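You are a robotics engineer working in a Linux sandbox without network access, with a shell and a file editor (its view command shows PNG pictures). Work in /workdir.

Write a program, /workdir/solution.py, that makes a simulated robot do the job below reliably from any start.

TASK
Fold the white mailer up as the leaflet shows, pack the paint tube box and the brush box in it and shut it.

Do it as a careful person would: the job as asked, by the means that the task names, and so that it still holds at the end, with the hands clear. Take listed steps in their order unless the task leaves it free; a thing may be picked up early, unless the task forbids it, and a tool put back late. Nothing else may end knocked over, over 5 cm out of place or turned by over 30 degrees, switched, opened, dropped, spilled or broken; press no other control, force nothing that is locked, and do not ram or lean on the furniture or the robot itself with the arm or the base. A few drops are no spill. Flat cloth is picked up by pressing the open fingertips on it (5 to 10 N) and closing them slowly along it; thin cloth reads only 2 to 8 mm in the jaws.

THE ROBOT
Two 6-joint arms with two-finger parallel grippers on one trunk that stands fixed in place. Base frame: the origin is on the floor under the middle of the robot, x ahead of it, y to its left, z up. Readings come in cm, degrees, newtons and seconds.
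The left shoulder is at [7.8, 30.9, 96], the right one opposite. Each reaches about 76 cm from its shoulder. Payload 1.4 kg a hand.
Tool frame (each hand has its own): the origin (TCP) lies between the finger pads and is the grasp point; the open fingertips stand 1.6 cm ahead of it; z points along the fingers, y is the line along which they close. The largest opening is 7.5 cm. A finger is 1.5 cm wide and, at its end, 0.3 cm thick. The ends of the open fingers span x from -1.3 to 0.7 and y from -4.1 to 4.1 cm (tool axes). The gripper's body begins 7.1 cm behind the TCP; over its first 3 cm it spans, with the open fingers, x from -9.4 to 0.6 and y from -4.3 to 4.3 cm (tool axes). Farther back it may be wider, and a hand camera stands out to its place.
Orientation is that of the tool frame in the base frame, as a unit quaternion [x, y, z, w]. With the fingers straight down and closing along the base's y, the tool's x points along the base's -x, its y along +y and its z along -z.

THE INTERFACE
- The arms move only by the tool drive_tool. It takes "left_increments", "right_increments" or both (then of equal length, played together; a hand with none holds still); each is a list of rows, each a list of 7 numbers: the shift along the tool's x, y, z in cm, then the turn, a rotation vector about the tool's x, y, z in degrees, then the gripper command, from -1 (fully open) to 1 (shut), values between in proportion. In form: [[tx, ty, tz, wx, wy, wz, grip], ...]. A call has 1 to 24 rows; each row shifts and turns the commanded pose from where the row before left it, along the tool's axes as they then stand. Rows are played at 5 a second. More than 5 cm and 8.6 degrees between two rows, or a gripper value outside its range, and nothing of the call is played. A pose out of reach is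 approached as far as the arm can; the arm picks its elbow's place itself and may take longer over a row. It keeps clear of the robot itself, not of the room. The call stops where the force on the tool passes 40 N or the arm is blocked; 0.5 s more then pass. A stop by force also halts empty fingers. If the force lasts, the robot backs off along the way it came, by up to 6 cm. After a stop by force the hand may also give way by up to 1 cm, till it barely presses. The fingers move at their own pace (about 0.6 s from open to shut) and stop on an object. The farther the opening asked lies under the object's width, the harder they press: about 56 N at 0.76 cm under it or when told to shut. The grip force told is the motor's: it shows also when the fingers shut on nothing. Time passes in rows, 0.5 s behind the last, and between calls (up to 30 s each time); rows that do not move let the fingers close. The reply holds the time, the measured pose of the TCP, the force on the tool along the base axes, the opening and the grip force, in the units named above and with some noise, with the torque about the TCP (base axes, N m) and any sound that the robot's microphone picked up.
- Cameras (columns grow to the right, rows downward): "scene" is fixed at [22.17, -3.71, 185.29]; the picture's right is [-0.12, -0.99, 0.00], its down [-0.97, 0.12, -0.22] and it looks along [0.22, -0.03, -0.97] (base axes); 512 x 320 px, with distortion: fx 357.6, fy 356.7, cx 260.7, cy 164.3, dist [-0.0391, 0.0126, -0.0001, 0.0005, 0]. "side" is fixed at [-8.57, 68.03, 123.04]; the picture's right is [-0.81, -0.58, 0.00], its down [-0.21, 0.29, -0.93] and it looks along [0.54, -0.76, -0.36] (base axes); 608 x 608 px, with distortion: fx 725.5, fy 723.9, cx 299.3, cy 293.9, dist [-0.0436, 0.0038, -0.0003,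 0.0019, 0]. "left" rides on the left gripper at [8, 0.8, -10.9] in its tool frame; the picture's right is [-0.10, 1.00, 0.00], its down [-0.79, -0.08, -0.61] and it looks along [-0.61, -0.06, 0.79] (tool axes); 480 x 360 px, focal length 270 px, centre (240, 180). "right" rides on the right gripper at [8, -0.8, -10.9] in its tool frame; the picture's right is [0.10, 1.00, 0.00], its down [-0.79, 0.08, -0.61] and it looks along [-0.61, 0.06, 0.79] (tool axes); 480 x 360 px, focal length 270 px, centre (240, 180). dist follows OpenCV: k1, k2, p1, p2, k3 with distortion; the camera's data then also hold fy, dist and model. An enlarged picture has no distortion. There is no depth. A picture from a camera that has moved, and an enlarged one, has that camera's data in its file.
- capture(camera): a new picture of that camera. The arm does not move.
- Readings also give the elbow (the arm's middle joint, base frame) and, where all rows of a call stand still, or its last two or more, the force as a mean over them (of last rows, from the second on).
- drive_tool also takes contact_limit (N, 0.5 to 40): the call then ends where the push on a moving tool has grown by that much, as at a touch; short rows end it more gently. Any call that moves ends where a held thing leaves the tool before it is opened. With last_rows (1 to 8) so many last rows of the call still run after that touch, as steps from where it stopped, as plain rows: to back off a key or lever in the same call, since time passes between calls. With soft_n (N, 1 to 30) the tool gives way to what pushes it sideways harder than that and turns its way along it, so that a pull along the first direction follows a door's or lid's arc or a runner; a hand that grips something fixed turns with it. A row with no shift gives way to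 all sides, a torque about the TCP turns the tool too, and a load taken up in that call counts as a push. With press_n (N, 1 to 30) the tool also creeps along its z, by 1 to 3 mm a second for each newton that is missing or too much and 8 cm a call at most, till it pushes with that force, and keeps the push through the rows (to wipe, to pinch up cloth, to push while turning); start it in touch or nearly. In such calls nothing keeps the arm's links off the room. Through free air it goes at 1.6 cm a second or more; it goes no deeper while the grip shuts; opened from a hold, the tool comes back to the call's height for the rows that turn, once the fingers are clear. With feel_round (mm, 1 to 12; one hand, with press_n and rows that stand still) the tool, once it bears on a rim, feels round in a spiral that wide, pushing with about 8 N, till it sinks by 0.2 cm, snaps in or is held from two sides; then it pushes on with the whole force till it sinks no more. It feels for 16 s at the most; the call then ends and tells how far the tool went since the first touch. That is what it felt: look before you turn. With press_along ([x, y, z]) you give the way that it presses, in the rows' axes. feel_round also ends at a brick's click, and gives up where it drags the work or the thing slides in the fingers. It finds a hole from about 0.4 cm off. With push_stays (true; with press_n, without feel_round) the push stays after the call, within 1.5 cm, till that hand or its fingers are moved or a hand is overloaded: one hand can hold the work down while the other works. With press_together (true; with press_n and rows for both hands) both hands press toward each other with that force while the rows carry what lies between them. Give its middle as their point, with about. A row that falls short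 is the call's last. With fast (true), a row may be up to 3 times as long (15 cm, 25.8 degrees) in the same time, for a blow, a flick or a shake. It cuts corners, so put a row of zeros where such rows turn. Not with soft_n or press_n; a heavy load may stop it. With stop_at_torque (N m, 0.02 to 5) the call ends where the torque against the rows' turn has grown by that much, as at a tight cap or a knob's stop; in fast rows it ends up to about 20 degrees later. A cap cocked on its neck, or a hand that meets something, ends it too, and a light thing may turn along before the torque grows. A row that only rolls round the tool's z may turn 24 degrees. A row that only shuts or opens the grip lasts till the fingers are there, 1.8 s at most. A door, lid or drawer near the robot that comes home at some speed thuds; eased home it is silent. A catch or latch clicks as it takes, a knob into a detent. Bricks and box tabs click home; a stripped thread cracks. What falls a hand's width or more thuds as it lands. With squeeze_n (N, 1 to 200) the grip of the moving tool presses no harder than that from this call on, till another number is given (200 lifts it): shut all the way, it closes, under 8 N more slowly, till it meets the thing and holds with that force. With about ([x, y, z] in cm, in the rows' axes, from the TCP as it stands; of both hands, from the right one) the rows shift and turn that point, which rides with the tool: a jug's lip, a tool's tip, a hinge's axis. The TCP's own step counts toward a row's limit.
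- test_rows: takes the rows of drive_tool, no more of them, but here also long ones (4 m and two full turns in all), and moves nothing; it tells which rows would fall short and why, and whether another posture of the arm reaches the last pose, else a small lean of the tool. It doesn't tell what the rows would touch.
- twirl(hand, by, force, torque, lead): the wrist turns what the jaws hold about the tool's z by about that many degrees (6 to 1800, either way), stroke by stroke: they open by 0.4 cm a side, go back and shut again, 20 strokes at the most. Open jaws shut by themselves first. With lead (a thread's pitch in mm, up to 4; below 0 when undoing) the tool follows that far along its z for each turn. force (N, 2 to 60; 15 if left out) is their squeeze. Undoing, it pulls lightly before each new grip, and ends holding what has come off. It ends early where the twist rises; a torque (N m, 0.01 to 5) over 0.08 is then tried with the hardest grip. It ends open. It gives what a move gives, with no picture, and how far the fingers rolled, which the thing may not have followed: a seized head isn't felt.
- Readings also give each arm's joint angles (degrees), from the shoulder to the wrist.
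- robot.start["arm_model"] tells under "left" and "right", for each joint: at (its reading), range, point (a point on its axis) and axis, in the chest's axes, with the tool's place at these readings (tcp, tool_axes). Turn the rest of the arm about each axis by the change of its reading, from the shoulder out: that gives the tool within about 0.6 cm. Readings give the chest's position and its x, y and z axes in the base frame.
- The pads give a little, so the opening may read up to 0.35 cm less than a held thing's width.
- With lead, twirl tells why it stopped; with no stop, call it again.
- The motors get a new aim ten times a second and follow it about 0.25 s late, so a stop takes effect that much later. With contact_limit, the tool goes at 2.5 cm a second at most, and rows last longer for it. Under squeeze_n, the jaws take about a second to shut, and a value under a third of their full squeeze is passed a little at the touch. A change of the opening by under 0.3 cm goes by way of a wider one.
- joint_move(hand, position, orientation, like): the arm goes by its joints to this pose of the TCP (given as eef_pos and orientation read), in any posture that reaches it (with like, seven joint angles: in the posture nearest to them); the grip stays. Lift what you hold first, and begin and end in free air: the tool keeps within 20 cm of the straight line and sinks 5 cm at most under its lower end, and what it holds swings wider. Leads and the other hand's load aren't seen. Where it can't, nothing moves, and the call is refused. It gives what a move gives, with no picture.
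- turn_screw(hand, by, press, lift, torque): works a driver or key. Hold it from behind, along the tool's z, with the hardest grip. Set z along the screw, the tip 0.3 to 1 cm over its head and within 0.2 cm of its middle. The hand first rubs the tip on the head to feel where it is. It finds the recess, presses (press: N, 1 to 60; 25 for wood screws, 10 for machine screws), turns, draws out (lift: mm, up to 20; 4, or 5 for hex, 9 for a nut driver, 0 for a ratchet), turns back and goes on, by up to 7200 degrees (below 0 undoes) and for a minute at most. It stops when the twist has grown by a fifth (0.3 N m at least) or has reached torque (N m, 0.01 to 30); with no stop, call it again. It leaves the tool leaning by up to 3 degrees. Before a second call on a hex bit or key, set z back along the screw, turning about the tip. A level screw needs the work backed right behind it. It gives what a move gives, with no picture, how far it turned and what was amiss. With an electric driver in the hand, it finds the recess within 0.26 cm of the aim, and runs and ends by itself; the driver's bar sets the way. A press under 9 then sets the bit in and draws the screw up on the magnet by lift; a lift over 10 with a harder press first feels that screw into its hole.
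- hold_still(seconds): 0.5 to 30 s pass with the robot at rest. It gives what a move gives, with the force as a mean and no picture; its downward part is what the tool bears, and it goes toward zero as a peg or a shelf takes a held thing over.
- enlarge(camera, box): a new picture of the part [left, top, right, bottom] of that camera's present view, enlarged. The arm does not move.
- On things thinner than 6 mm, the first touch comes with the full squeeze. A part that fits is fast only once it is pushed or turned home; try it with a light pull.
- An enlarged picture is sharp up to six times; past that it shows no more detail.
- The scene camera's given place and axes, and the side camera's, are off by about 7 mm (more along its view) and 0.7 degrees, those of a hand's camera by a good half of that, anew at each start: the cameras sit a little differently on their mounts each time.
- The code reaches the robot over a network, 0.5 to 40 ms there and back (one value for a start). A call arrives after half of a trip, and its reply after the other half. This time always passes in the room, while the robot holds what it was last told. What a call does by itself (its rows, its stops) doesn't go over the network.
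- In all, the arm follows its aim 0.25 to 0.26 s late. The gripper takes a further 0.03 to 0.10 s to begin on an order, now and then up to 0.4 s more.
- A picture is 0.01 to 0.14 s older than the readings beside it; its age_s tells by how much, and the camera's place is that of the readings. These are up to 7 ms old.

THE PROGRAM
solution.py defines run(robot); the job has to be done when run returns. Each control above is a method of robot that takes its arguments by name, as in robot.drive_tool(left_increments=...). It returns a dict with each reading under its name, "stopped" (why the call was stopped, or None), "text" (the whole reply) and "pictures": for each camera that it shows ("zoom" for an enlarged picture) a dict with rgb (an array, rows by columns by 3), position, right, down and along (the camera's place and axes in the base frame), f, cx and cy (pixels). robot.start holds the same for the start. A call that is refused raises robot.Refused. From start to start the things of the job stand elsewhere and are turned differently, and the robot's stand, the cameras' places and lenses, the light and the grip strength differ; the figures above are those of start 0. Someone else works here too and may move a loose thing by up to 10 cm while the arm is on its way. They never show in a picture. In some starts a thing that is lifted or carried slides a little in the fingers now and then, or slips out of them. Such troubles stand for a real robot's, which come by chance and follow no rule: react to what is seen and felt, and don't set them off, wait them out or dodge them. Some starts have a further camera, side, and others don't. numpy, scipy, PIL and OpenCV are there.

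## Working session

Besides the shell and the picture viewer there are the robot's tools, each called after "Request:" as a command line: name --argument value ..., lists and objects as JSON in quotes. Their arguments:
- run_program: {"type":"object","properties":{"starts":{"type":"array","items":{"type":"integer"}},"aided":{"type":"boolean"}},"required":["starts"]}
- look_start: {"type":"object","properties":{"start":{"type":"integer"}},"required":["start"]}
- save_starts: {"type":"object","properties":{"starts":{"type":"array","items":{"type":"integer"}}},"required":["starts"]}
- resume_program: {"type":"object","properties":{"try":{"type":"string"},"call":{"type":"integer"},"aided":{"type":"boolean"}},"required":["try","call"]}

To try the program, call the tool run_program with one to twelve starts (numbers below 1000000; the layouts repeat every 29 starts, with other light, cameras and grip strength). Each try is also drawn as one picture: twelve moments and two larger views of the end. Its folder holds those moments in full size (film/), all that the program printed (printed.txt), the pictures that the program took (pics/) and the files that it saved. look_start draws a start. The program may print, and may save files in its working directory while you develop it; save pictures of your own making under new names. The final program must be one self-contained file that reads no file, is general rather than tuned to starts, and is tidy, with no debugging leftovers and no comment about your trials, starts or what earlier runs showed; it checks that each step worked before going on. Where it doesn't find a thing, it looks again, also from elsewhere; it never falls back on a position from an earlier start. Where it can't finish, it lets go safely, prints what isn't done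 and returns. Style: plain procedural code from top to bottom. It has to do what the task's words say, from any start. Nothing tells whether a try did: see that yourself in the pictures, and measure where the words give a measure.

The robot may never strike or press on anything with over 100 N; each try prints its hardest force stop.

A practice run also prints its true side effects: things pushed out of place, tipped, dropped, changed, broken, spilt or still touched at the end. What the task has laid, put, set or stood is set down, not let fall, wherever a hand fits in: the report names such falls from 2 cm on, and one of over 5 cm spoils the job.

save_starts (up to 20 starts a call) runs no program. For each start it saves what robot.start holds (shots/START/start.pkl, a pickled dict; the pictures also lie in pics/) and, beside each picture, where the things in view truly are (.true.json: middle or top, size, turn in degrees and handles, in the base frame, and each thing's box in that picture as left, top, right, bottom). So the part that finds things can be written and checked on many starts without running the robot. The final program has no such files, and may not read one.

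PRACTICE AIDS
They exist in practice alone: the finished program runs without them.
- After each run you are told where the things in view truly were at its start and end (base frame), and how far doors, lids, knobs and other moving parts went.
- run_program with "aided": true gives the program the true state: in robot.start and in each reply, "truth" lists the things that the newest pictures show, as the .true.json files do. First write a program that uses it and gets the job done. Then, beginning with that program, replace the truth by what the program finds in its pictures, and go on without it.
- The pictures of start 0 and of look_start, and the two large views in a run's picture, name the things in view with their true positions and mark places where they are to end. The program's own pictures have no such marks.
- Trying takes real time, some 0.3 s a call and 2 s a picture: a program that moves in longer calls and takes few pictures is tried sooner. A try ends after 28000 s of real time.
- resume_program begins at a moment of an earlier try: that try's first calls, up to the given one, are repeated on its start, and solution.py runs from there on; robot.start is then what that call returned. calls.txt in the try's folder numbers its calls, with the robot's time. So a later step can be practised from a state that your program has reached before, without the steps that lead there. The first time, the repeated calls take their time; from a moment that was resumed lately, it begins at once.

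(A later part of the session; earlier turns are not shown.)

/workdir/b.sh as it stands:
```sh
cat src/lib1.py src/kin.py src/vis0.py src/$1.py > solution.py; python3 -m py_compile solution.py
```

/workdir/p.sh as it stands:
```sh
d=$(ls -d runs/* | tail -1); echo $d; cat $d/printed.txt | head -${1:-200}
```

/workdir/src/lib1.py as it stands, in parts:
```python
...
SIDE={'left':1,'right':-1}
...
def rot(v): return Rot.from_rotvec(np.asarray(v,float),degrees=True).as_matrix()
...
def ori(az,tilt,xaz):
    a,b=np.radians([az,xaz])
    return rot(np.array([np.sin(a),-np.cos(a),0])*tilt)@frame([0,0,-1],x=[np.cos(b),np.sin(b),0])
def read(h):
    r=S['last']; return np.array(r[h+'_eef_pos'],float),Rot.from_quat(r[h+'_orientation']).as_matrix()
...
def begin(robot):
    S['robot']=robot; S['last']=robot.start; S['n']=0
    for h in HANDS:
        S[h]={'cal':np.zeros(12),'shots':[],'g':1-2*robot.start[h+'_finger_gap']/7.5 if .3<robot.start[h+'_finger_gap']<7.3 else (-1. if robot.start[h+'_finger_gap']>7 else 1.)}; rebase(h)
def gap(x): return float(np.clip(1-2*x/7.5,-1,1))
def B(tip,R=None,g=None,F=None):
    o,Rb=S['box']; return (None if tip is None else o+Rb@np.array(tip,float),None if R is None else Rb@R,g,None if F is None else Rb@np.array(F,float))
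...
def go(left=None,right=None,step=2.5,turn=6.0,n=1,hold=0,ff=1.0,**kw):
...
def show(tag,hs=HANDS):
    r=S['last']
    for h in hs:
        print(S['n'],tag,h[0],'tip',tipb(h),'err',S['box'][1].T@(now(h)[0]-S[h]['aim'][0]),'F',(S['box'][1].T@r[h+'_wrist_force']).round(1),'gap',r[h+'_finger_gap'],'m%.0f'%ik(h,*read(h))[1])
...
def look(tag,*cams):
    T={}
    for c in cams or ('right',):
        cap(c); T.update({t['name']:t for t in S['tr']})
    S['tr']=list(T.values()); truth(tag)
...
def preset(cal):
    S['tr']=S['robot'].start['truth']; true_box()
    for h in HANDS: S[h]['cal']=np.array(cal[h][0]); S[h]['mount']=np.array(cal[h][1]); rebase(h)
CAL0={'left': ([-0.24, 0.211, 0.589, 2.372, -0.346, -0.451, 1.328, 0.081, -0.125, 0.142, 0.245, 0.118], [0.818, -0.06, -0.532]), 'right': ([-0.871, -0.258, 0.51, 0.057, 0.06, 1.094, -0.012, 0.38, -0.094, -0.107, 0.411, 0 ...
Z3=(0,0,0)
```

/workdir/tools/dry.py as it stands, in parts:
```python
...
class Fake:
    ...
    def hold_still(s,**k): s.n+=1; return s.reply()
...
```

Request:
run_program --starts '[0]' --aided true

```text
start 0: the program ran to its end; ended at 72 s after 40 calls; force stops 0; side effects: mailer is still touched; picture: runs/022_start0/film.png
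truly, at the start (base frame, cm): white mailer middle [41.1, -4.9, 74.1], turned -91.0 degrees; paint tube box middle [55.9, -25.3, 76.0], turned -133.0 degrees; white mailer inside top [41.5, -4.9, 74.3], turned -91.0 degrees; brush box middle [56.6, 11.4, 75.5], turned -61.0 degrees; white mailer right inner wall middle [40.9, -21.2, 74.1], turned to 0.0 degrees (shut 90.0, open 0.0); white mailer left inner wall middle [41.3, 11.4, 74.1], turned to -0.0 degrees (shut 90.0, open 0.0); white mailer left wall top middle [41.2, 8.7, 74.1], turned to -0.0 degrees (shut 90.0, open 0.0); white mailer right wall top middle [40.9, -18.5, 74.1], turned to -0.0 degrees (shut 90.0, open 0.0)
truly, at the end (base frame, cm): white mailer middle [41.2, -6.3, 74.1], turned -90.0 degrees; paint tube box middle [55.9, -25.3, 76.0], turned -133.0 degrees; white mailer inside top [41.6, -6.3, 74.3], turned -90.0 degrees; brush box middle [56.6, 11.4, 75.5], turned -61.0 degrees; white mailer right outer wall middle [41.1, -17.1, 74.2], turned to 0.1 degrees (shut 90.0, open 0.0); white mailer right wall top middle [41.1, -19.9, 74.2], turned to -0.1 degrees (shut 90.0, open 0.0); white mailer right inner wall middle [41.1, -22.6, 74.2], turned to 0.0 degrees (shut 90.0, open 0.0); white mailer left outer wall middle [41.2, 4.5, 74.1], turned to 0.0 degrees (shut 90.0, open 0.0); white mailer right back ear middle [47.8, -16.2, 74.2], turned to 0.0 degrees (shut 90.0, open 0.0); white mailer right front ear middle [34.4, -16.1, 74.2], turned to -0.0 degrees (shut 90.0, open 0.0); white mailer left front ear middle [34.5, 3.6, 74.2], turned to 0.1 degrees (shut 90.0, open 0.0); white mailer left wall top middle [41.2, 7.3, 74.2], turned to -0.0 degrees (shut 90.0, open 0.0); white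 mailer left back ear middle [47.9, 3.5, 74.2], turned to 0.1 degrees (shut 90.0, open 0.0); white mailer front wall middle [34.3, -6.3, 74.1], turned to 0.0 degrees (shut 90.0, open 0.0); white mailer back wall middle [48.0, -6.3, 74.2], turned to 0.1 degrees (shut 90.0, open 0.0); white mailer left inner wall middle [41.2, 10.0, 74.2], turned to -0.0 degrees (shut 90.0, open 0.0)
truly, parts that move: white mailer right inner wall turns from 90 (shut) to 0 (open) degrees: 0 at the start, -0.2 to 6.6 on the way, 0 at the end; white mailer left inner wall turns from 90 (shut) to 0 (open) degrees: -0 at the start, -0 to -0 on the way, -0 at the end; white mailer left wall top turns from 90 (shut) to 0 (open) degrees: -0 at the start, -0 to -0 on the way, -0 at the end; white mailer right wall top turns from 90 (shut) to 0 (open) degrees: -0 at the start, -0.3 to 7.3 on the way, -0.1 at the end; white mailer right outer wall turns from 90 (shut) to 0 (open) degrees: -0 at the start, -0 to 7.5 on the way, 0.1 at the end; white mailer left outer wall turns from 90 (shut) to 0 (open) degrees: -0 at the start, -0 to 0.1 on the way, 0 at the end; white mailer right back ear turns from 90 (shut) to 0 (open) degrees: 0 at the start, 0 to 0 on the way, 0 at the end; white mailer left back ear turns from 90 (shut) to 0 (open) degrees: 0 at the start, 0 to 0.1 on the way, 0.1 at the end
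3 touch l tip [ 1.94 16.86  0.21] err [-0.26 -0.2  -0.04] F [-1.9  3.7  0. ] gap 3.09 m50
3 touch r tip [  2.32 -16.9    0.29] err [0.12 0.16 0.04] F [-1.4 -3.6  1.3] gap 3.05 m49
4 touch  [([41.1, -4.9, 74.2], -91.0, 0)]
5 curl r tip [  2.29 -16.51   2.91] err [0.09 0.15 0.02] F [ 0.3 -4.1 -0.8] gap 3.05 m45
6 curl 15 Rin=7 Rout=8 Rtop=7 [([41.1, -4.8, 74.1], -91.0, 0)]
7 curl r tip [  2.34 -14.19   5.39] err [0.14 1.46 0.04] F [ 0.4 -1.1 -0.7] gap 3.03 m41
8 curl 30  [([41.1, -6.1, 74.2], -90.0, 0)]
9 curl r tip [  2.27 -12.57   7.21] err [ 0.07  1.46 -0.25] F [-0.5 -0.8 -0.7] gap 3.03 m38
10 curl 45  [([41.2, -6.3, 74.2], -90.0, 0)]
11 curl r tip [  2.08 -10.87   8.6 ] err [-0.12  1.05 -0.49] F [-1.1 -0.7 -0.2] gap 3.03 m35
12 curl 60  [([41.2, -6.3, 74.2], -90.0, 0)]
14 free  [([41.2, -6.3, 74.2], -90.0, 0)]
17 under r tip [ -0.11 -13.97   0.64] err [-0.11  0.03 -0.06] F [ 1.9 -0.5 -0.8] gap 0.02 m48
18 under  [([41.2, -6.3, 74.1], -90.0, 0)]
19 arc r tip [-0.26 -9.34  4.17] err [-0.26  0.7   0.39] F [ 0.7  1.1 -0.1] gap 0.02 m47
20 arc 70  [([41.2, -6.3, 74.1], -90.0, 0)]
22 free  [([41.2, -6.3, 74.1], -90.0, 0)]
23 arc r tip [-0.16 -7.97  4.36] err [-0.16  0.73  0.21] F [ 0.8  1.3 -0.6] gap 0.02 m47
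24 arc 90  [([41.2, -6.3, 74.1], -90.0, 0)]
26 free  [([41.2, -6.3, 74.1], -90.0, 0)]
27 arc r tip [-0.12 -6.7   4.27] err [-0.12  0.61  0.22] F [-0.8 -0.1  0.5] gap 0.02 m48
28 arc 110  [([41.2, -6.3, 74.1], -90.0, 0)]
30 free  [([41.2, -6.3, 74.1], -90.0, 0)]
31 arc r tip [-0.26 -5.79  3.38] err [-0.26  0.25 -0.09] F [ 0.3 -0.9 -0.6] gap 0.02 m48
32 arc 130  [([41.2, -6.3, 74.1], -90.0, 0)]
34 free  [([41.2, -6.3, 74.1], -90.0, 0)]
35 later  [([41.2, -6.3, 74.1], -90.0, 0)]
36 later  [([41.2, -6.3, 74.1], -90.0, 0)]
37 later  [([41.2, -6.3, 74.1], -90.0, 0)]
```

```bash
cd /workdir && cat > src/e4.py <<'EOF'
def run(robot):
    begin(robot); preset(CAL0)
    G=2; U=2.2; low=.04; P0=8
    def pad(s,v,w,lean,F=None,g=G):
        R=ori(-90*s,lean,180); return B(np.array([U,v*s,w])-s*R[:,1]*g/2,R,gap(g),F)
    go(left=[pad(1,19.3,6,8),pad(1,19.2,.6,8)],right=[pad(-1,19.3,6,8),pad(-1,19.2,.6,8)])
    go(**{h:[pad(s,19.1,low,8),pad(s,19.1,low,8,[0,0,-1])] for h,s in SIDE.items()},step=.3,n=2)
    go(**{h:pad(s,18.55,low,8,[0,-P0*s,-.7]) for h,s in SIDE.items()},n=6); show('touch'); look('touch','left','right')
    def ed(s,a,P,T):
        a=np.radians(a); return pad(s,13.6+4.95*np.cos(a),low+4.95*np.sin(a),8+np.degrees(a)*.6,[0,-s*(P*np.cos(a)+T*np.sin(a)),-P*np.sin(a)+T*np.cos(a)])
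    for a0,a1 in ((0,10),(10,20),(20,30),(30,45),(45,60)):
        go(**{h:[ed(s,a,P0,min(1.5,a*.1)) for a in np.linspace(a0,a1,4)] for h,s in SIDE.items()}); show('curl'); look('curl %d'%a1,'left','right')
    go(**{h:[ed(s,60,0,0),pad(s,19.5,6,44,Z3)] for h,s in SIDE.items()},n=3); look('free','left','right')
EOF
sh b.sh e4; python3 tools/dry.py
```

```text
(no output)
```

Request:
run_program --starts '[0]' --aided true

```text
start 0: the program ran to its end; ended at 17 s after 23 calls; force stops 0; side effects: none; picture: runs/023_start0/film.png
truly, at the start (base frame, cm): white mailer middle [41.1, -4.9, 74.1], turned -91.0 degrees; paint tube box middle [55.9, -25.3, 76.0], turned -133.0 degrees; white mailer inside top [41.5, -4.9, 74.3], turned -91.0 degrees; brush box middle [56.6, 11.4, 75.5], turned -61.0 degrees; white mailer right inner wall middle [40.9, -21.2, 74.1], turned to 0.0 degrees (shut 90.0, open 0.0); white mailer left inner wall middle [41.3, 11.4, 74.1], turned to -0.0 degrees (shut 90.0, open 0.0); white mailer left wall top middle [41.2, 8.7, 74.1], turned to -0.0 degrees (shut 90.0, open 0.0); white mailer right wall top middle [40.9, -18.5, 74.1], turned to -0.0 degrees (shut 90.0, open 0.0)
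truly, at the end (base frame, cm): white mailer middle [41.0, -5.5, 74.2], turned -91.0 degrees; paint tube box middle [55.9, -25.3, 76.0], turned -133.0 degrees; white mailer inside top [41.4, -5.5, 74.3], turned -91.0 degrees; brush box middle [56.6, 11.4, 75.5], turned -61.0 degrees; white mailer right inner wall middle [40.8, -21.8, 74.2], turned to -0.1 degrees (shut 90.0, open 0.0); white mailer left inner wall middle [41.3, 10.8, 74.2], turned to -0.2 degrees (shut 90.0, open 0.0); white mailer right wall top middle [40.8, -19.1, 74.2], turned to -0.1 degrees (shut 90.0, open 0.0); white mailer left wall top middle [41.2, 8.1, 74.2], turned to -0.4 degrees (shut 90.0, open 0.0); white mailer right outer wall middle [40.9, -16.3, 74.2], turned to 0.2 degrees (shut 90.0, open 0.0); white mailer left outer wall middle [41.2, 5.3, 74.2], turned to 0.5 degrees (shut 90.0, open 0.0); white mailer right back ear middle [47.6, -15.4, 74.2], turned to 0.0 degrees (shut 90.0, open 0.0); white mailer left back ear middle [47.9, 4.3, 74.2], turned to 0.0 degrees (shut 90.0, open 0.0); white mailer right front ear middle [34.2, -15.2, 74.2], turned to 0.0 degrees (shut 90.0, open 0.0); white mailer left front ear middle [34.5, 4.5, 74.2], turned to 0.0 degrees (shut 90.0, open 0.0); white mailer right lid wing middle [54.5, -14.6, 74.2], turned to 0.0 degrees (shut 90.0, open 0.0); white mailer left lid wing middle [54.7, 3.2, 74.2], turned to 0.0 degrees (shut 90.0, open 0.0)
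truly, parts that move: white mailer right inner wall turns from 90 (shut) to 0 (open) degrees: 0 at the start, -0.1 to 4.9 on the way, -0.1 at the end; white mailer left inner wall turns from 90 (shut) to 0 (open) degrees: -0 at the start, -0.2 to 6.3 on the way, -0.2 at the end; white mailer left wall top turns from 90 (shut) to 0 (open) degrees: -0 at the start, -0.4 to 6.5 on the way, -0.4 at the end; white mailer right wall top turns from 90 (shut) to 0 (open) degrees: -0 at the start, -0.1 to 5.1 on the way, -0.1 at the end; white mailer right outer wall turns from 90 (shut) to 0 (open) degrees: -0 at the start, -0 to 2.7 on the way, 0.2 at the end; white mailer left outer wall turns from 90 (shut) to 0 (open) degrees: -0 at the start, -0 to 2.6 on the way, 0.5 at the end; white mailer right back ear turns from 90 (shut) to 0 (open) degrees: 0 at the start, 0 to 0 on the way, 0 at the end; white mailer left back ear turns from 90 (shut) to 0 (open) degrees: 0 at the start, 0 to 0 on the way, 0 at the end
3 touch l tip [ 2.04 17.26  0.16] err [-0.16 -0.3  -0.02] F [-2.3  8.5  0. ] gap 2.13 m51
3 touch r tip [  2.36 -17.1    0.23] err [0.16 0.46 0.05] F [-1.9 -7.9  0.5] gap 2.09 m50
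5 touch  [([41.2, -4.8, 74.2], -91.0, 0)]
6 curl l tip [ 2.08 17.25  0.95] err [-0.12 -0.25 -0.19] F [ 1.8  6.7 -0.3] gap 2.12 m53
6 curl r tip [  2.01 -17.27   0.88] err [-0.19  0.23 -0.26] F [ 1.3 -6.3 -0.2] gap 2.08 m49
8 curl 10 Lin=1 Lout=3 Ltop=1 Rout=2 [([41.0, -4.8, 74.2], -91.0, 0)]
9 curl l tip [ 2.13 17.18  1.95] err [-0.07 -0.13 -0.13] F [0.2 6.3 0.2] gap 2.11 m54
9 curl r tip [  2.01 -17.2    1.86] err [-0.19  0.12 -0.21] F [ 0.6 -6.4  1.1] gap 2.08 m48
11 curl 20 Lin=6 Lout=2 Ltop=6 Rin=5 Rout=3 Rtop=5 [([41.0, -4.8, 74.1], -91.0, 0)]
12 curl l tip [ 1.83 14.69  3.22] err [-0.37 -2.3   0.27] F [1.2 0.2 0.3] gap 2.04 m57
12 curl r tip [  1.9  -14.79   3.39] err [-0.3   2.2   0.44] F [-1.1  0.8  0.1] gap 2.02 m48
14 curl 30 Lout=0 [([41.0, -5.5, 74.2], -91.0, 0)]
15 curl l tip [ 1.48 14.53  3.87] err [-0.72 -1.75 -0.25] F [ 2.1 -0.9 -0.4] gap 2.04 m52
15 curl r tip [  1.62 -14.27   3.82] err [-0.58  2.01 -0.29] F [-1.7  0.2  1.1] gap 2.02 m47
17 curl 45 Lout=0 [([41.0, -5.5, 74.2], -91.0, 0)]
18 curl l tip [ 1.15 14.84  3.58] err [-1.05 -0.51 -1.44] F [ 0.7 -0.3 -0.1] gap 2.04 m47
18 curl r tip [  1.61 -14.56   3.8 ] err [-0.59  0.8  -1.22] F [-1.3 -0.1 -0.4] gap 2.02 m45
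20 curl 60 Lout=0 [([41.0, -5.5, 74.2], -91.0, 0)]
23 free Lout=0 [([41.0, -5.5, 74.2], -91.0, 0)]
```

```bash
cd /workdir && cat > src/e4.py <<'EOF'
def run(robot):
    begin(robot); preset(CAL0)
    G=3; U=2.6; low=.02
    def pad(s,v,w,lean=8,fwd=-3,yaw=15,F=None,g=G):
        R=rot([0,0,-s*yaw])@ori(-90*s,lean,180)@rot([0,-fwd,0]); return B(np.array([U,v*s,w])-s*R[:,1]*g/2+.6*R[:,0],R,gap(g),F)
    go(**{h:[pad(s,19.3,6),pad(s,19.2,.6)] for h,s in SIDE.items()})
    go(**{h:[pad(s,19.1,low),pad(s,19.1,low,F=[0,0,-1])] for h,s in SIDE.items()},step=.3,n=2)
    go(**{h:pad(s,18.55,low,F=[0,-2.5*s,-.7]) for h,s in SIDE.items()},n=4); show('touch')
    go(right=[pad(-1,18.45,1.8,F=[0,2.5,0]),pad(-1,18.45,1.8,8,30,15),pad(-1,18.45,1.8,50,30,0)],step=.6,turn=8); show('rolled'); look('rolled')
    go(right=pad(-1,16,1.2,50,30,0,F=[0,1,0]),step=.6); show('under'); look('under')
    RL=ori(-90,40,180); RR=ori(90,40,180)
    go(left=[pad(1,19.3,3,F=Z3),B([0,3,6],RL,1),B([0,-1,.5])]); go(left=B([0,-1,.3],F=[0,0,-10]),n=3); look('held')
    def arc(a,T,g=G): 
        R=ori(90,50-a*.3,180)@rot([0,-15,0]); a=np.radians(a); return B(np.array([1,-8.3-4*np.cos(a)-.2*np.sin(a),.15+4*np.sin(a)-.2*np.cos(a)])+R[:,1]*g/2,R,gap(g),[0,T*np.sin(a),T*np.cos(a)])
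    go(right=pad(-1,14,.8,50,20,0,g=7),step=.6); show('deep',[R_]); look('deep')
    G=7
    for a in (25,40,60,80,100):
        go(right=[arc(b,2,7) for b in np.linspace(10,a,6)]); show('arc',[R_]); look('arc %d'%a)
        go(right=[arc(b,0,7) for b in np.linspace(a,10,6)]); look('free')
    for i in range(2):
        robot.hold_still(seconds=10); look('later')
EOF
sh b.sh e4; python3 tools/dry.py
```

```text
  !! call 29 hh 0.7 f-1_1/f+1_0 body 14.4 table 1.3 reach 44
  !! call 31 hh 0.7 f-1_1/f+1_0 body 14.4 table 1.3 reach 44
```

```bash
cd /workdir && sed -i 's/B(\[0,-1,/B([0,2,/g' src/e4.py && sh b.sh e4; python3 tools/dry.py
```

```text
(no output)
```

Request:
run_program --starts '[0]' --aided true

```text
start 0: the program ran to its end; ended at 57 s after 36 calls; force stops 0; side effects: mailer is still touched; picture: runs/024_start0/film.png
truly, at the start (base frame, cm): white mailer middle [41.1, -4.9, 74.1], turned -91.0 degrees; paint tube box middle [55.9, -25.3, 76.0], turned -133.0 degrees; white mailer inside top [41.5, -4.9, 74.3], turned -91.0 degrees; brush box middle [56.6, 11.4, 75.5], turned -61.0 degrees; white mailer right inner wall middle [40.9, -21.2, 74.1], turned to 0.0 degrees (shut 90.0, open 0.0); white mailer left inner wall middle [41.3, 11.4, 74.1], turned to -0.0 degrees (shut 90.0, open 0.0); white mailer left wall top middle [41.2, 8.7, 74.1], turned to -0.0 degrees (shut 90.0, open 0.0); white mailer right wall top middle [40.9, -18.5, 74.1], turned to -0.0 degrees (shut 90.0, open 0.0)
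truly, at the end (base frame, cm): white mailer middle [40.6, -3.9, 74.1], turned -91.0 degrees; paint tube box middle [55.9, -25.3, 76.0], turned -133.0 degrees; white mailer inside top [41.0, -4.0, 74.3], turned -91.0 degrees; brush box middle [56.6, 11.4, 75.5], turned -61.0 degrees; white mailer right wall top middle [40.3, -16.2, 77.6], turned to 1.2 degrees (shut 90.0, open 0.0); white mailer right inner wall middle [40.3, -18.2, 79.4], turned to 1.3 degrees (shut 90.0, open 0.0); white mailer right outer wall middle [40.4, -14.1, 75.8], turned to 40.9 degrees (shut 90.0, open 0.0); white mailer back wall middle [47.4, -4.1, 74.1], turned to 0.0 degrees (shut 90.0, open 0.0); white mailer right back ear middle [47.1, -13.9, 74.2], turned to 0.0 degrees (shut 90.0, open 0.0); white mailer front wall middle [33.8, -3.8, 74.2], turned to 0.0 degrees (shut 90.0, open 0.0); white mailer left outer wall middle [40.8, 6.9, 74.2], turned to 0.9 degrees (shut 90.0, open 0.0); white mailer right front ear middle [33.7, -13.7, 74.2], turned to 0.0 degrees (shut 90.0, open 0.0); white mailer left back ear middle [47.5, 5.8, 74.2], turned to 1.2 degrees (shut 90.0, open 0.0); white mailer left front ear middle [34.1, 6.0, 74.2], turned to 1.4 degrees (shut 90.0, open 0.0); white mailer left wall top middle [40.8, 9.6, 74.2], turned to 0.7 degrees (shut 90.0, open 0.0); white mailer lid middle [54.1, -4.2, 74.2], turned to -0.0 degrees (shut 90.0, open 0.0)
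truly, parts that move: white mailer right inner wall turns from 90 (shut) to 0 (open) degrees: 0 at the start, 0 to 6.6 on the way, 1.3 at the end; white mailer left inner wall turns from 90 (shut) to 0 (open) degrees: -0 at the start, -0 to -0 on the way, -0 at the end; white mailer left wall top turns from 90 (shut) to 0 (open) degrees: -0 at the start, -0 to 0.7 on the way, 0.7 at the end; white mailer right wall top turns from 90 (shut) to 0 (open) degrees: -0 at the start, -0 to 8 on the way, 1.2 at the end; white mailer right outer wall turns from 90 (shut) to 0 (open) degrees: -0 at the start, -0 to 87.4 on the way, 40.9 at the end; white mailer left outer wall turns from 90 (shut) to 0 (open) degrees: -0 at the start, -0 to 1.4 on the way, 0.9 at the end; white mailer right back ear turns from 90 (shut) to 0 (open) degrees: 0 at the start, 0 to 0 on the way, 0 at the end; white mailer left back ear turns from 90 (shut) to 0 (open) degrees: 0 at the start, 0 to 1.3 on the way, 1.2 at the end
3 touch l tip [ 1.36 16.9   0.32] err [-0.28 -0.38  0.06] F [-0.2  3.1 -0.5] gap 3.03 m42
3 touch r tip [  1.68 -17.34   0.34] err [ 0.04 -0.07  0.08] F [-0.7 -3.6 -0.4] gap 3.04 m42
4 rolled l tip [ 1.35 16.92  0.3 ] err [-0.28 -0.36  0.04] F [-1.3  2.   0.2] gap 3.02 m42
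4 rolled r tip [  1.63 -17.13   2.73] err [-0.45  0.13 -0.02] F [-0.1 -1.2 -0.5] gap 3.03 m40
5 rolled Lbe=0 Lfe=0 Lout=1 Rin=3 Rout=5 Rtop=3 [([40.8, -5.1, 74.4], -91.0, 1)]
6 under l tip [ 1.37 17.02  0.26] err [-0.26 -0.26 -0.  ] F [-1.4  3.7 -0.2] gap 3.03 m42
6 under r tip [  2.27 -15.64   1.95] err [ 0.19 -0.83 -0.21] F [-0.1 -3.7  0.5] gap 3.03 m40
7 under Lbe=1 Lfe=1 Lwing=1 Rin=6 Rout=7 Rtop=6 [([40.7, -5.0, 74.2], -91.0, 0)]
10 held Lbe=1 Lfe=1 Lout=1 Ltop=1 Rin=4 Rout=8 Rtop=4 [([40.5, -3.9, 74.1], -91.0, 0)]
11 deep r tip [  2.24 -11.72   3.54] err [ 0.2  -0.13  0.19] F [-0.5 -1.1  0. ] gap 7.03 m42
12 deep Lbe=1 Lfe=1 Lout=1 Ltop=1 Rin=6 Rout=12 Rtop=7 [([40.6, -3.9, 74.1], -91.0, 0)]
13 arc r tip [ 1.43 -9.27  4.56] err [0.43 0.16 0.54] F [ 0.1 -1.1 -1.9] gap 7.03 m48
14 arc 25 Lbe=1 Lfe=1 Lout=1 Ltop=1 Rin=7 Rout=28 Rtop=8 [([40.6, -3.9, 74.1], -91.0, 0)]
16 free Lbe=1 Lfe=1 Lout=1 Ltop=1 Rin=5 Rout=20 Rtop=5 [([40.6, -3.9, 74.1], -91.0, 0)]
17 arc r tip [ 0.96 -8.35  5.09] err [-0.04  0.38  0.37] F [-0.9 -0.7 -1.6] gap 7.03 m54
18 arc 40 Lbe=1 Lfe=1 Lout=1 Ltop=1 Rin=4 Rout=40 Rtop=5 [([40.6, -3.9, 74.1], -91.0, 0)]
20 free Lbe=1 Lfe=1 Lout=1 Ltop=1 Rin=3 Rout=22 Rtop=3 [([40.6, -3.9, 74.1], -91.0, 0)]
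21 arc r tip [ 1.06 -7.27  5.64] err [0.06 0.23 0.27] F [-0.2 -1.2 -2.5] gap 7.03 m57
22 arc 60 Lbe=1 Lfe=1 Lout=1 Ltop=1 Rin=2 Rout=53 Rtop=4 [([40.6, -3.9, 74.1], -91.0, 0)]
24 free Lbe=1 Lfe=1 Lout=1 Ltop=1 Rin=2 Rout=24 Rtop=2 [([40.6, -3.9, 74.1], -91.0, 0)]
25 arc r tip [ 1.03 -6.05  5.68] err [ 0.03 -0.01  0.1 ] F [-1.1 -2.4 -0.3] gap 7.03 m60
26 arc 80 Lbe=1 Lfe=1 Lout=1 Ltop=1 Rin=1 Rout=66 Rtop=1 [([40.6, -3.9, 74.1], -91.0, 0)]
28 free Lbe=1 Lfe=1 Lout=1 Ltop=1 Rin=1 Rout=30 Rtop=1 [([40.6, -3.9, 74.1], -91.0, 0)]
29 arc r tip [ 1.12 -4.41  5.68] err [0.12 0.11 0.36] F [-1.5 -1.   0.8] gap 7.03 m64
30 arc 100 Lbe=1 Lfe=1 Lout=1 Ltop=1 Rin=1 Rout=87 Rtop=1 [([40.6, -3.9, 74.1], -91.0, 0)]
32 free Lbe=1 Lfe=1 Lout=1 Ltop=1 Rin=1 Rout=41 Rtop=1 [([40.6, -3.9, 74.1], -91.0, 0)]
33 later Lbe=1 Lfe=1 Lout=1 Ltop=1 Rin=1 Rout=41 Rtop=1 [([40.6, -3.9, 74.1], -91.0, 0)]
34 later Lbe=1 Lfe=1 Lout=1 Ltop=1 Rin=1 Rout=41 Rtop=1 [([40.6, -3.9, 74.1], -91.0, 0)]
```

```bash
cd /workdir && python3 - <<'EOF'
s=open('src/e4.py').read()
i=s.index("    for a in (25,40,60,80,100):")
s=s[:i].replace('B([0,2,','B([0,5.5,').replace('B([0,3,6]','B([0,5.5,6]')+'''    go(right=[arc(b,2,7) for b in np.linspace(10,90,8)]); look('arc')
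    go(right=[arc(b,0,7) for b in np.linspace(90,10,6)]+[pad(-1,21,2,40,0,0,Z3,0)]); look('free')
    go(right=[pad(-1,22,2,40,0,0,Z3,0),B([0,-13,.8],ori(90,55,180),1)])
    def arc(a,T): 
        R=ori(90,55-max(0,a-60)*.35,180); a=np.radians(a); return B([0,-8.3-4*np.cos(a)-.4*np.sin(a),.15+4*np.sin(a)-.4*np.cos(a)],R,1,[0,T*np.sin(a),T*np.cos(a)])
    for a,t in ((90,0),(90,0),(90,20),(120,0),(120,20),(145,0),(165,0),(178,0),(178,20)):
        go(right=[arc(b,1.5 if a<170 else 5) for b in np.linspace(20,a,8)]); show('arc',[R_])
        if t: robot.hold_still(seconds=t)
        look('arc %d %d'%(a,t))
        go(right=[arc(b,0) for b in np.linspace(a,20,8)]); look('free')
    for i in range(2):
        robot.hold_still(seconds=20); look('later')
'''
open('src/e4.py','w').write(s)
EOF
sh b.sh e4; python3 tools/dry.py
```

```text
(no output)
```

Request:
run_program --starts '[0]' --aided true

```text
start 0: the program ran to its end; ended at 175 s after 60 calls; force stops 0; side effects: mailer right roll is still touched; mailer right inner is still touched; mailer left side is still touched; picture: runs/025_start0/film.png
truly, at the start (base frame, cm): white mailer middle [41.1, -4.9, 74.1], turned -91.0 degrees; paint tube box middle [55.9, -25.3, 76.0], turned -133.0 degrees; white mailer inside top [41.5, -4.9, 74.3], turned -91.0 degrees; brush box middle [56.6, 11.4, 75.5], turned -61.0 degrees; white mailer right inner wall middle [40.9, -21.2, 74.1], turned to 0.0 degrees (shut 90.0, open 0.0); white mailer left inner wall middle [41.3, 11.4, 74.1], turned to -0.0 degrees (shut 90.0, open 0.0); white mailer left wall top middle [41.2, 8.7, 74.1], turned to -0.0 degrees (shut 90.0, open 0.0); white mailer right wall top middle [40.9, -18.5,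 74.1], turned to -0.0 degrees (shut 90.0, open 0.0)
truly, at the end (base frame, cm): white mailer middle [39.9, -8.1, 74.1], turned -84.0 degrees; paint tube box middle [55.9, -25.3, 76.0], turned -133.0 degrees; white mailer inside top [40.3, -8.0, 74.3], turned -84.0 degrees; brush box middle [56.6, 11.4, 75.5], turned -61.0 degrees; white mailer right inner wall middle [40.9, -17.8, 80.2], turned to 0.3 degrees (shut 90.0, open 0.0); white mailer right wall top middle [40.6, -15.4, 79.0], turned to -79.0 degrees (shut 90.0, open 0.0); white mailer left outer wall middle [38.8, 2.7, 74.1], turned to -0.0 degrees (shut 90.0, open 0.0); white mailer right outer wall middle [40.7, -15.7, 76.5], turned to 105.1 degrees (shut 90.0, open 0.0); white mailer left wall top middle [38.5, 5.5, 74.2], turned to 0.8 degrees (shut 90.0, open 0.0); white mailer left back ear middle [45.5, 2.4, 74.2], turned to 1.3 degrees (shut 90.0, open 0.0); white mailer left inner wall middle [38.2, 8.1, 74.2], turned to 0.7 degrees (shut 90.0, open 0.0); white mailer right back ear middle [47.5, -17.2, 74.2], turned to 0.4 degrees (shut 90.0, open 0.0); white mailer left front ear middle [32.2, 1.1, 74.2], turned to 1.1 degrees (shut 90.0, open 0.0); white mailer right front ear middle [34.2, -18.5, 74.2], turned to 0.5 degrees (shut 90.0, open 0.0); white mailer back wall middle [46.7, -7.4, 74.2], turned to 0.6 degrees (shut 90.0, open 0.0); white mailer left lid wing middle [52.5, 2.2, 74.3], turned to 1.2 degrees (shut 90.0, open 0.0)
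truly, parts that move: white mailer right inner wall turns from 90 (shut) to 0 (open) degrees: 0 at the start, -4.5 to 6.3 on the way, 0.3 at the end; white mailer left inner wall turns from 90 (shut) to 0 (open) degrees: -0 at the start, -0.1 to 1 on the way, 0.7 at the end; white mailer left wall top turns from 90 (shut) to 0 (open) degrees: -0 at the start, -0 to 0.9 on the way, 0.8 at the end; white mailer right wall top turns from 90 (shut) to 0 (open) degrees: -0 at the start, -82.8 to 35.5 on the way, -79 at the end; white mailer right outer wall turns from 90 (shut) to 0 (open) degrees: -0 at the start, -0 to 150.7 on the way, 105.1 at the end; white mailer left outer wall turns from 90 (shut) to 0 (open) degrees: -0 at the start, -0 to 3.1 on the way, -0 at the end; white mailer left back ear turns from 90 (shut) to 0 (open) degrees: 0 at the start, 0 to 3.1 on the way, 1.3 at the end; white mailer right back ear turns from 90 (shut) to 0 (open) degrees: 0 at the start, 0 to 0.4 on the way, 0.4 at the end
 Rtop=-74 [([40.3, -7.9, 74.3], -82.0, 2)]
25 free back=1 Lbe=1 Lfe=1 Lin=1 Lwing=1 Ltop=1 Rin=-2 Rout=94 Rtop=-65 [([40.3, -7.9, 74.2], -82.0, 0)]
26 arc r tip [ 1.72 -8.73  4.7 ] err [ 1.72 -0.03  0.55] F [ 2.4 -1.8  0.5] gap 0.24 m43
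27 arc 90 20 back=1 Lbe=1 Lfe=1 Lin=1 Lwing=1 Ltop=1 Rin=-2 Rout=121 Rtop=-74 [([40.2, -7.9, 74.2], -82.0, 1)]
29 free back=1 Lbe=1 Lfe=1 Lin=1 Lwing=1 Ltop=1 Rin=-2 Rout=96 Rtop=-67 [([40.2, -8.0, 74.2], -82.0, 0)]
30 arc r tip [ 1.62 -7.39  3.78] err [ 1.62 -0.74 -0.03] F [-0.8 -3.5  0.9] gap 0.25 m56
31 arc 120 0 back=3 Lbe=1 Lfe=1 Lin=1 Ltop=1 Rin=-2 Rout=140 Rtop=-81 [([40.2, -8.0, 74.4], -82.0, 3)]
33 free back=1 Lbe=1 Lfe=1 Lin=1 Lwing=1 Ltop=1 Rin=-1 Rout=94 Rtop=-66 [([40.2, -8.0, 74.2], -82.0, 0)]
34 arc r tip [ 1.65 -7.35  3.72] err [ 1.65 -0.7  -0.1 ] F [-0.2 -5.3  2.1] gap 0.25 m56
35 arc 120 20 back=3 Lbe=1 Lfe=1 Lin=1 Ltop=1 Rin=-2 Rout=140 Rtop=-81 [([40.2, -8.0, 74.4], -82.0, 3)]
37 free back=1 Lbe=1 Lfe=1 Lin=1 Lwing=1 Ltop=1 Rin=-1 Rout=97 Rtop=-69 [([40.2, -8.0, 74.2], -82.0, 1)]
38 arc r tip [ 1.63 -7.09  3.61] err [ 1.63 -1.84  0.83] F [ -1.6 -10.3  11.8] gap 0.24 m56
39 arc 145 0 back=4 front=-1 Lbe=1 Lfe=1 Lin=1 Ltop=1 Rin=-2 Rout=143 Rtop=-75 [([40.2, -8.0, 74.5], -82.0, 4)]
41 free back=1 Lbe=1 Lfe=1 Lin=1 Lwing=1 Ltop=1 Rin=-1 Rout=98 Rtop=-70 [([40.1, -8.0, 74.2], -82.0, 1)]
42 arc r tip [ 1.57 -7.    3.6 ] err [ 1.57 -2.46  2.03] F [ -3.1 -10.8  15.3] gap 0.23 m52
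43 arc 165 0 back=5 front=-1 Lbe=1 Lfe=1 Lin=1 Ltop=1 Rin=-3 Rout=143 Rtop=-66 [([40.1, -8.0, 74.5], -82.0, 5)]
45 free back=1 Lbe=1 Lfe=1 Lin=1 Lwing=1 Ltop=1 Rin=-1 Rout=100 Rtop=-72 [([40.1, -8.0, 74.2], -82.0, 1)]
46 arc r tip [ 1.48 -6.8   3.21] err [ 1.48 -2.48  2.52] F [-4.  -7.9 17.5] gap 0.25 m49
47 arc 178 0 back=4 front=-6 Lbe=2 Lfe=1 Lin=1 Ltop=1 Rin=-4 Rout=148 Rtop=-64 [([40.1, -8.0, 74.5], -82.0, 4)]
49 free back=1 Lbe=1 Lfe=1 Lin=1 Lwing=1 Ltop=1 Rin=-1 Rout=101 Rtop=-73 [([40.0, -8.0, 74.2], -83.0, 0)]
50 arc r tip [ 1.34 -6.78  3.19] err [ 1.34 -2.47  2.5 ] F [-3.2 -7.8 17.9] gap 0.24 m49
51 arc 178 20 back=3 front=-9 Lbe=2 Lfe=1 Lin=1 Ltop=1 Rin=-4 Rout=151 Rtop=-66 [([40.1, -8.0, 74.4], -83.0, 3)]
53 free back=1 Lbe=1 Lfe=1 Lin=1 Lwing=1 Ltop=1 Rfe=0 Rin=-2 Rout=105 Rtop=-76 [([39.9, -7.9, 74.1], -84.0, 0)]
54 later back=1 Lbe=1 Lfe=1 Lin=1 Lwing=1 Ltop=1 Rfe=0 Rout=105 Rtop=-78 [([39.9, -8.0, 74.1], -84.0, 0)]
55 later back=1 Lbe=1 Lfe=1 Lin=1 Lwing=1 Ltop=1 Rfe=0 Rout=105 Rtop=-79 [([39.9, -8.1, 74.1], -84.0, 0)]
```

```bash
cd /workdir && sh p.sh 22 | cut -c1-170; head -30 runs/025_start0/calls.txt | cut -c1-150
```

```text
runs/025_start0
3 touch l tip [ 1.56 16.9   0.23] err [-0.08 -0.37 -0.03] F [0.3 3.5 0. ] gap 3.06 m42
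3 touch r tip [  1.68 -17.36   0.3 ] err [ 0.05 -0.08  0.04] F [-1.6 -3.3  1.6] gap 3.04 m42
4 rolled l tip [ 1.58 16.94  0.22] err [-0.06 -0.34 -0.04] F [-0.5  1.8  0.2] gap 3.05 m42
4 rolled r tip [  1.65 -17.13   2.73] err [-0.43  0.12 -0.03] F [ 0.3 -1.   0.8] gap 3.03 m41
5 rolled Lbe=0 Lfe=0 Lout=1 Rin=3 Rout=5 Rtop=3 [([41.0, -5.1, 74.4], -91.0, 1)]
6 under l tip [ 1.62 17.01  0.23] err [-0.02 -0.27 -0.03] F [-0.9  2.6  1.4] gap 3.06 m42
6 under r tip [  2.3  -15.69   1.88] err [ 0.22 -0.89 -0.27] F [-0.4 -3.8  0.3] gap 3.04 m40
7 under Lbe=1 Lfe=1 Lwing=0 Rin=5 Rout=6 Rtop=6 [([40.9, -4.9, 74.2], -92.0, 0)]
10 held Lbe=1 Lfe=1 Lin=1 Lout=1 Ltop=1 Rin=3 Rout=8 Rtop=4 [([40.5, -4.0, 74.1], -91.0, 0)]
11 deep r tip [  2.22 -11.81   3.51] err [ 0.18 -0.22  0.16] F [-0.7 -1.   0.3] gap 7.03 m42
12 deep Lbe=1 Lfe=1 Lin=1 Lout=1 Ltop=1 Rin=6 Rout=12 Rtop=7 [([40.5, -3.9, 74.1], -91.0, 0)]
14 arc Lbe=1 Lfe=1 Lin=1 Lout=1 Ltop=1 Rin=1 Rout=78 Rtop=1 [([40.5, -3.9, 74.1], -91.0, 0)]
16 free back=5 Lbe=3 Lfe=1 Lin=1 Lwing=2 Lout=3 Ltop=1 Rin=5 Rout=16 Rtop=20 [([40.2, -10.0, 75.0], -82.0, 6)]
18 arc r tip [ 1.7  -8.73  4.73] err [ 1.7  -0.03  0.58] F [ 1.9 -2.3  2. ] gap 0.24 m43
19 arc 90 0 back=2 Lbe=1 Lfe=1 Lin=1 Lwing=1 Ltop=1 Rin=-2 Rout=119 Rtop=-72 [([40.2, -7.9, 74.3], -82.0, 2)]
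21 free back=1 Lbe=1 Lfe=1 Lin=1 Lwing=1 Ltop=1 Rin=-2 Rout=91 Rtop=-62 [([40.3, -7.9, 74.2], -82.0, 0)]
22 arc r tip [ 1.73 -8.71  4.71] err [ 1.73 -0.01  0.56] F [ 0.8 -2.2  1.5] gap 0.24 m43
23 arc 90 0 back=2 Lbe=1 Lfe=1 Lin=1 Lwing=1 Ltop=1 Rin=-2 Rout=120 Rtop=-74 [([40.3, -7.9, 74.3], -82.0, 2)]
25 free back=1 Lbe=1 Lfe=1 Lin=1 Lwing=1 Ltop=1 Rin=-2 Rout=94 Rtop=-65 [([40.3, -7.9, 74.2], -82.0, 0)]
26 arc r tip [ 1.72 -8.73  4.7 ] err [ 1.72 -0.03  0.55] F [ 2.4 -1.8  0.5] gap 0.24 m43
27 arc 90 20 back=1 Lbe=1 Lfe=1 Lin=1 Lwing=1 Ltop=1 Rin=-2 Rout=121 Rtop=-74 [([40.2, -7.9, 74.2], -82.0, 1)]
29 free back=1 Lbe=1 Lfe=1 Lin=1 Lwing=1 Ltop=1 Rin=-2 Rout=96 Rtop=-67 [([40.2, -8.0, 74.2], -82.0, 0)]
1 4.3 s drive_tool
2 5.7 s drive_tool
3 7.0 s drive_tool
4 10.5 s drive_tool
5 10.5 s capture
6 12.1 s drive_tool
7 12.1 s capture
8 14.9 s drive_tool
9 16.0 s drive_tool
10 16.1 s capture
11 17.9 s drive_tool
12 17.9 s capture
13 20.1 s drive_tool
14 20.1 s capture
15 22.9 s drive_tool
16 22.9 s capture
17 24.5 s drive_tool
18 26.7 s drive_tool
19 26.7 s capture
20 28.9 s drive_tool
21 28.9 s capture
22 31.1 s drive_tool
23 31.1 s capture
24 33.3 s drive_tool
25 33.3 s capture
26 35.5 s drive_tool
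27 56.1 s hold_still
28 56.1 s capture
29 58.3 s drive_tool
30 58.3 s capture
```

```bash
cd /workdir && python3 - <<'EOF'
s=open('src/e4.py').read()
s=s.replace('''go(right=[arc(b,0,7) for b in np.linspace(90,10,6)]+[pad(-1,21,2,40,0,0,Z3,0)]); look('free')
    go(right=[pad(-1,22,2,40,0,0,Z3,0),B([0,-13,.8],ori(90,55,180),1)])''','''go(right=[B([0,-10,7],ori(90,20,180),-1,Z3),B([0,-17,14]),B([0,-22,12],None,1)]); look('free')
    go(right=[B([-1,-21,1.5],ori(90,55,180),1),B([0,-13,.8])])''').replace("((90,0),(90,0),(90,20),(120,0),(120,20),(145,0),(165,0),(178,0),(178,20))","((60,0),(90,0),(90,0),(90,20),(120,0),(120,20),(145,0),(165,0),(178,0),(178,20))").replace("np.linspace(a,20,8)","np.linspace(a,12,8)")
open('src/e4.py','w').write(s)
EOF
sh b.sh e4; python3 tools/dry.py
```

```text
(no output)
```

Request:
run_program --starts '[0]' --aided true

```text
start 0: the program ran to its end; ended at 180 s after 64 calls; force stops 0; side effects: mailer is still touched; picture: runs/026_start0/film.png
truly, at the start (base frame, cm): white mailer middle [41.1, -4.9, 74.1], turned -91.0 degrees; paint tube box middle [55.9, -25.3, 76.0], turned -133.0 degrees; white mailer inside top [41.5, -4.9, 74.3], turned -91.0 degrees; brush box middle [56.6, 11.4, 75.5], turned -61.0 degrees; white mailer right inner wall middle [40.9, -21.2, 74.1], turned to 0.0 degrees (shut 90.0, open 0.0); white mailer left inner wall middle [41.3, 11.4, 74.1], turned to -0.0 degrees (shut 90.0, open 0.0); white mailer left wall top middle [41.2, 8.7, 74.1], turned to -0.0 degrees (shut 90.0, open 0.0); white mailer right wall top middle [40.9, -18.5, 74.1], turned to -0.0 degrees (shut 90.0, open 0.0)
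truly, at the end (base frame, cm): white mailer middle [40.4, -3.8, 74.1], turned -92.0 degrees; paint tube box middle [55.9, -25.3, 76.0], turned -133.0 degrees; white mailer inside top [40.8, -3.8, 74.3], turned -92.0 degrees; brush box middle [56.6, 11.4, 75.5], turned -61.0 degrees; white mailer left outer wall middle [40.7, 7.0, 74.2], turned to 0.9 degrees (shut 90.0, open 0.0); white mailer right outer wall middle [40.2, -12.4, 76.6], turned to 83.9 degrees (shut 90.0, open 0.0); white mailer right wall top middle [40.2, -12.7, 79.4], turned to 1.0 degrees (shut 90.0, open 0.0); white mailer right back ear middle [46.8, -13.8, 74.2], turned to 0.0 degrees (shut 90.0, open 0.0); white mailer left back ear middle [47.4, 5.9, 74.2], turned to 1.2 degrees (shut 90.0, open 0.0); white mailer left wall top middle [40.8, 9.8, 74.2], turned to 0.8 degrees (shut 90.0, open 0.0); white mailer left front ear middle [34.0, 6.2, 74.2], turned to 1.2 degrees (shut 90.0, open 0.0); white mailer back wall middle [47.3, -4.0, 74.1], turned to 0.0 degrees (shut 90.0, open 0.0); white mailer right inner wall middle [40.2, -12.8, 82.1], turned to 1.1 degrees (shut 90.0, open 0.0); white mailer front wall middle [33.6, -3.6, 74.2], turned to 0.0 degrees (shut 90.0, open 0.0); white mailer right front ear middle [33.5, -13.4, 74.2], turned to 0.0 degrees (shut 90.0, open 0.0); white mailer left inner wall middle [40.8, 12.5, 74.3], turned to 0.5 degrees (shut 90.0, open 0.0)
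truly, parts that move: white mailer right inner wall turns from 90 (shut) to 0 (open) degrees: 0 at the start, 0 to 6 on the way, 1.1 at the end; white mailer left inner wall turns from 90 (shut) to 0 (open) degrees: -0 at the start, -0 to 0.6 on the way, 0.5 at the end; white mailer left wall top turns from 90 (shut) to 0 (open) degrees: -0 at the start, -0 to 0.9 on the way, 0.8 at the end; white mailer right wall top turns from 90 (shut) to 0 (open) degrees: -0 at the start, -0 to 6.9 on the way, 1 at the end; white mailer right outer wall turns from 90 (shut) to 0 (open) degrees: -0 at the start, -0 to 141.3 on the way, 83.9 at the end; white mailer left outer wall turns from 90 (shut) to 0 (open) degrees: -0 at the start, -0 to 1.6 on the way, 0.9 at the end; white mailer left back ear turns from 90 (shut) to 0 (open) degrees: 0 at the start, 0 to 1.4 on the way, 1.2 at the end; white mailer right back ear turns from 90 (shut) to 0 (open) degrees: 0 at the start, 0 to 0 on the way, 0 at the end
out=36 Rtop=1 [([40.4, -3.8, 74.1], -92.0, 0)]
26 arc r tip [-0.14 -8.78  4.12] err [-0.14 -0.08 -0.03] F [ 1.2 -0.9  0. ] gap 0.01 m43
27 arc 90 0 Lbe=1 Lfe=1 Lin=1 Lout=1 Ltop=1 Rin=1 Rout=72 Rtop=1 [([40.4, -3.8, 74.1], -92.0, 0)]
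29 free Lbe=1 Lfe=1 Lin=1 Lout=1 Ltop=1 Rin=1 Rout=36 Rtop=1 [([40.4, -3.8, 74.1], -92.0, 0)]
30 arc r tip [ 0.01 -8.67  4.13] err [ 0.01  0.03 -0.02] F [ 0.4 -1.1  0.4] gap 0.01 m43
31 arc 90 20 Lbe=1 Lfe=1 Lin=1 Lout=1 Ltop=1 Rin=1 Rout=75 Rtop=1 [([40.4, -3.8, 74.1], -92.0, 0)]
33 free Lbe=1 Lfe=1 Lin=1 Lout=1 Ltop=1 Rin=1 Rout=42 Rtop=1 [([40.4, -3.8, 74.1], -92.0, 0)]
34 arc r tip [ 0.01 -6.81  3.65] err [ 0.01 -0.16 -0.16] F [ 0.5 -2.1 -0.4] gap 0.01 m55
35 arc 120 0 Lbe=1 Lfe=1 Lin=1 Lout=1 Ltop=1 Rin=1 Rout=100 Rtop=1 [([40.4, -3.8, 74.1], -92.0, 0)]
37 free Lbe=1 Lfe=1 Lin=1 Lout=1 Ltop=1 Rin=1 Rout=48 Rtop=1 [([40.4, -3.8, 74.1], -92.0, 0)]
38 arc r tip [-0.07 -6.87  3.56] err [-0.07 -0.22 -0.25] F [ 0.4 -2.1 -0.6] gap 0.01 m55
39 arc 120 20 Lbe=1 Lfe=1 Lin=1 Lout=1 Ltop=1 Rin=1 Rout=101 Rtop=1 [([40.4, -3.8, 74.1], -92.0, 0)]
41 free Lbe=1 Lfe=1 Lin=1 Lout=1 Ltop=1 Rin=1 Rout=58 Rtop=1 [([40.4, -3.8, 74.1], -92.0, 0)]
42 arc r tip [-0.14 -5.31  2.74] err [-0.14 -0.06 -0.03] F [-1.5 -2.   1.2] gap 0.01 m57
43 arc 145 0 Lbe=1 Lfe=1 Lin=1 Lout=1 Ltop=1 Rin=1 Rout=130 Rtop=1 [([40.4, -3.8, 74.1], -92.0, 0)]
45 free Lbe=1 Lfe=1 Lin=1 Lout=1 Ltop=1 Rin=1 Rout=65 Rtop=1 [([40.4, -3.8, 74.1], -92.0, 0)]
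46 arc r tip [-0.03 -4.72  2.42] err [-0.03 -0.18  0.85] F [-0.9 -3.   6.4] gap 0.01 m54
47 arc 165 0 Lbe=1 Lfe=1 Lin=1 Lout=1 Ltop=1 Rin=1 Rout=140 Rtop=1 [([40.4, -3.8, 74.1], -92.0, 0)]
49 free Lbe=1 Lfe=1 Lin=1 Lout=1 Ltop=1 Rin=1 Rout=72 Rtop=1 [([40.4, -3.8, 74.1], -92.0, 0)]
50 arc r tip [ 0.07 -4.38  2.53] err [ 0.07 -0.07  1.84] F [-3.  -4.4 13.8] gap 0.01 m50
51 arc 178 0 Lbe=1 Lfe=1 Lin=1 Lout=1 Ltop=1 Rin=1 Rout=141 Rtop=1 [([40.4, -3.8, 74.1], -92.0, 0)]
53 free Lbe=1 Lfe=1 Lin=1 Lout=1 Ltop=1 Rin=1 Rout=78 Rtop=1 [([40.4, -3.8, 74.1], -92.0, 0)]
54 arc r tip [-0.07 -4.33  2.56] err [-0.07 -0.02  1.87] F [-2.4 -4.2 13.9] gap 0.01 m49
55 arc 178 20 Lbe=1 Lfe=1 Lin=0 Lout=1 Ltop=1 Rin=1 Rout=141 Rtop=1 [([40.4, -3.8, 74.1], -92.0, 0)]
57 free Lbe=1 Lfe=1 Lin=0 Lout=1 Ltop=1 Rin=1 Rout=84 Rtop=1 [([40.4, -3.8, 74.1], -92.0, 0)]
58 later Lbe=1 Lfe=1 Lin=0 Lout=1 Ltop=1 Rin=1 Rout=84 Rtop=1 [([40.4, -3.8, 74.1], -92.0, 0)]
59 later Lbe=1 Lfe=1 Lin=0 Lout=1 Ltop=1 Rin=1 Rout=84 Rtop=1 [([40.4, -3.8, 74.1], -92.0, 0)]
```

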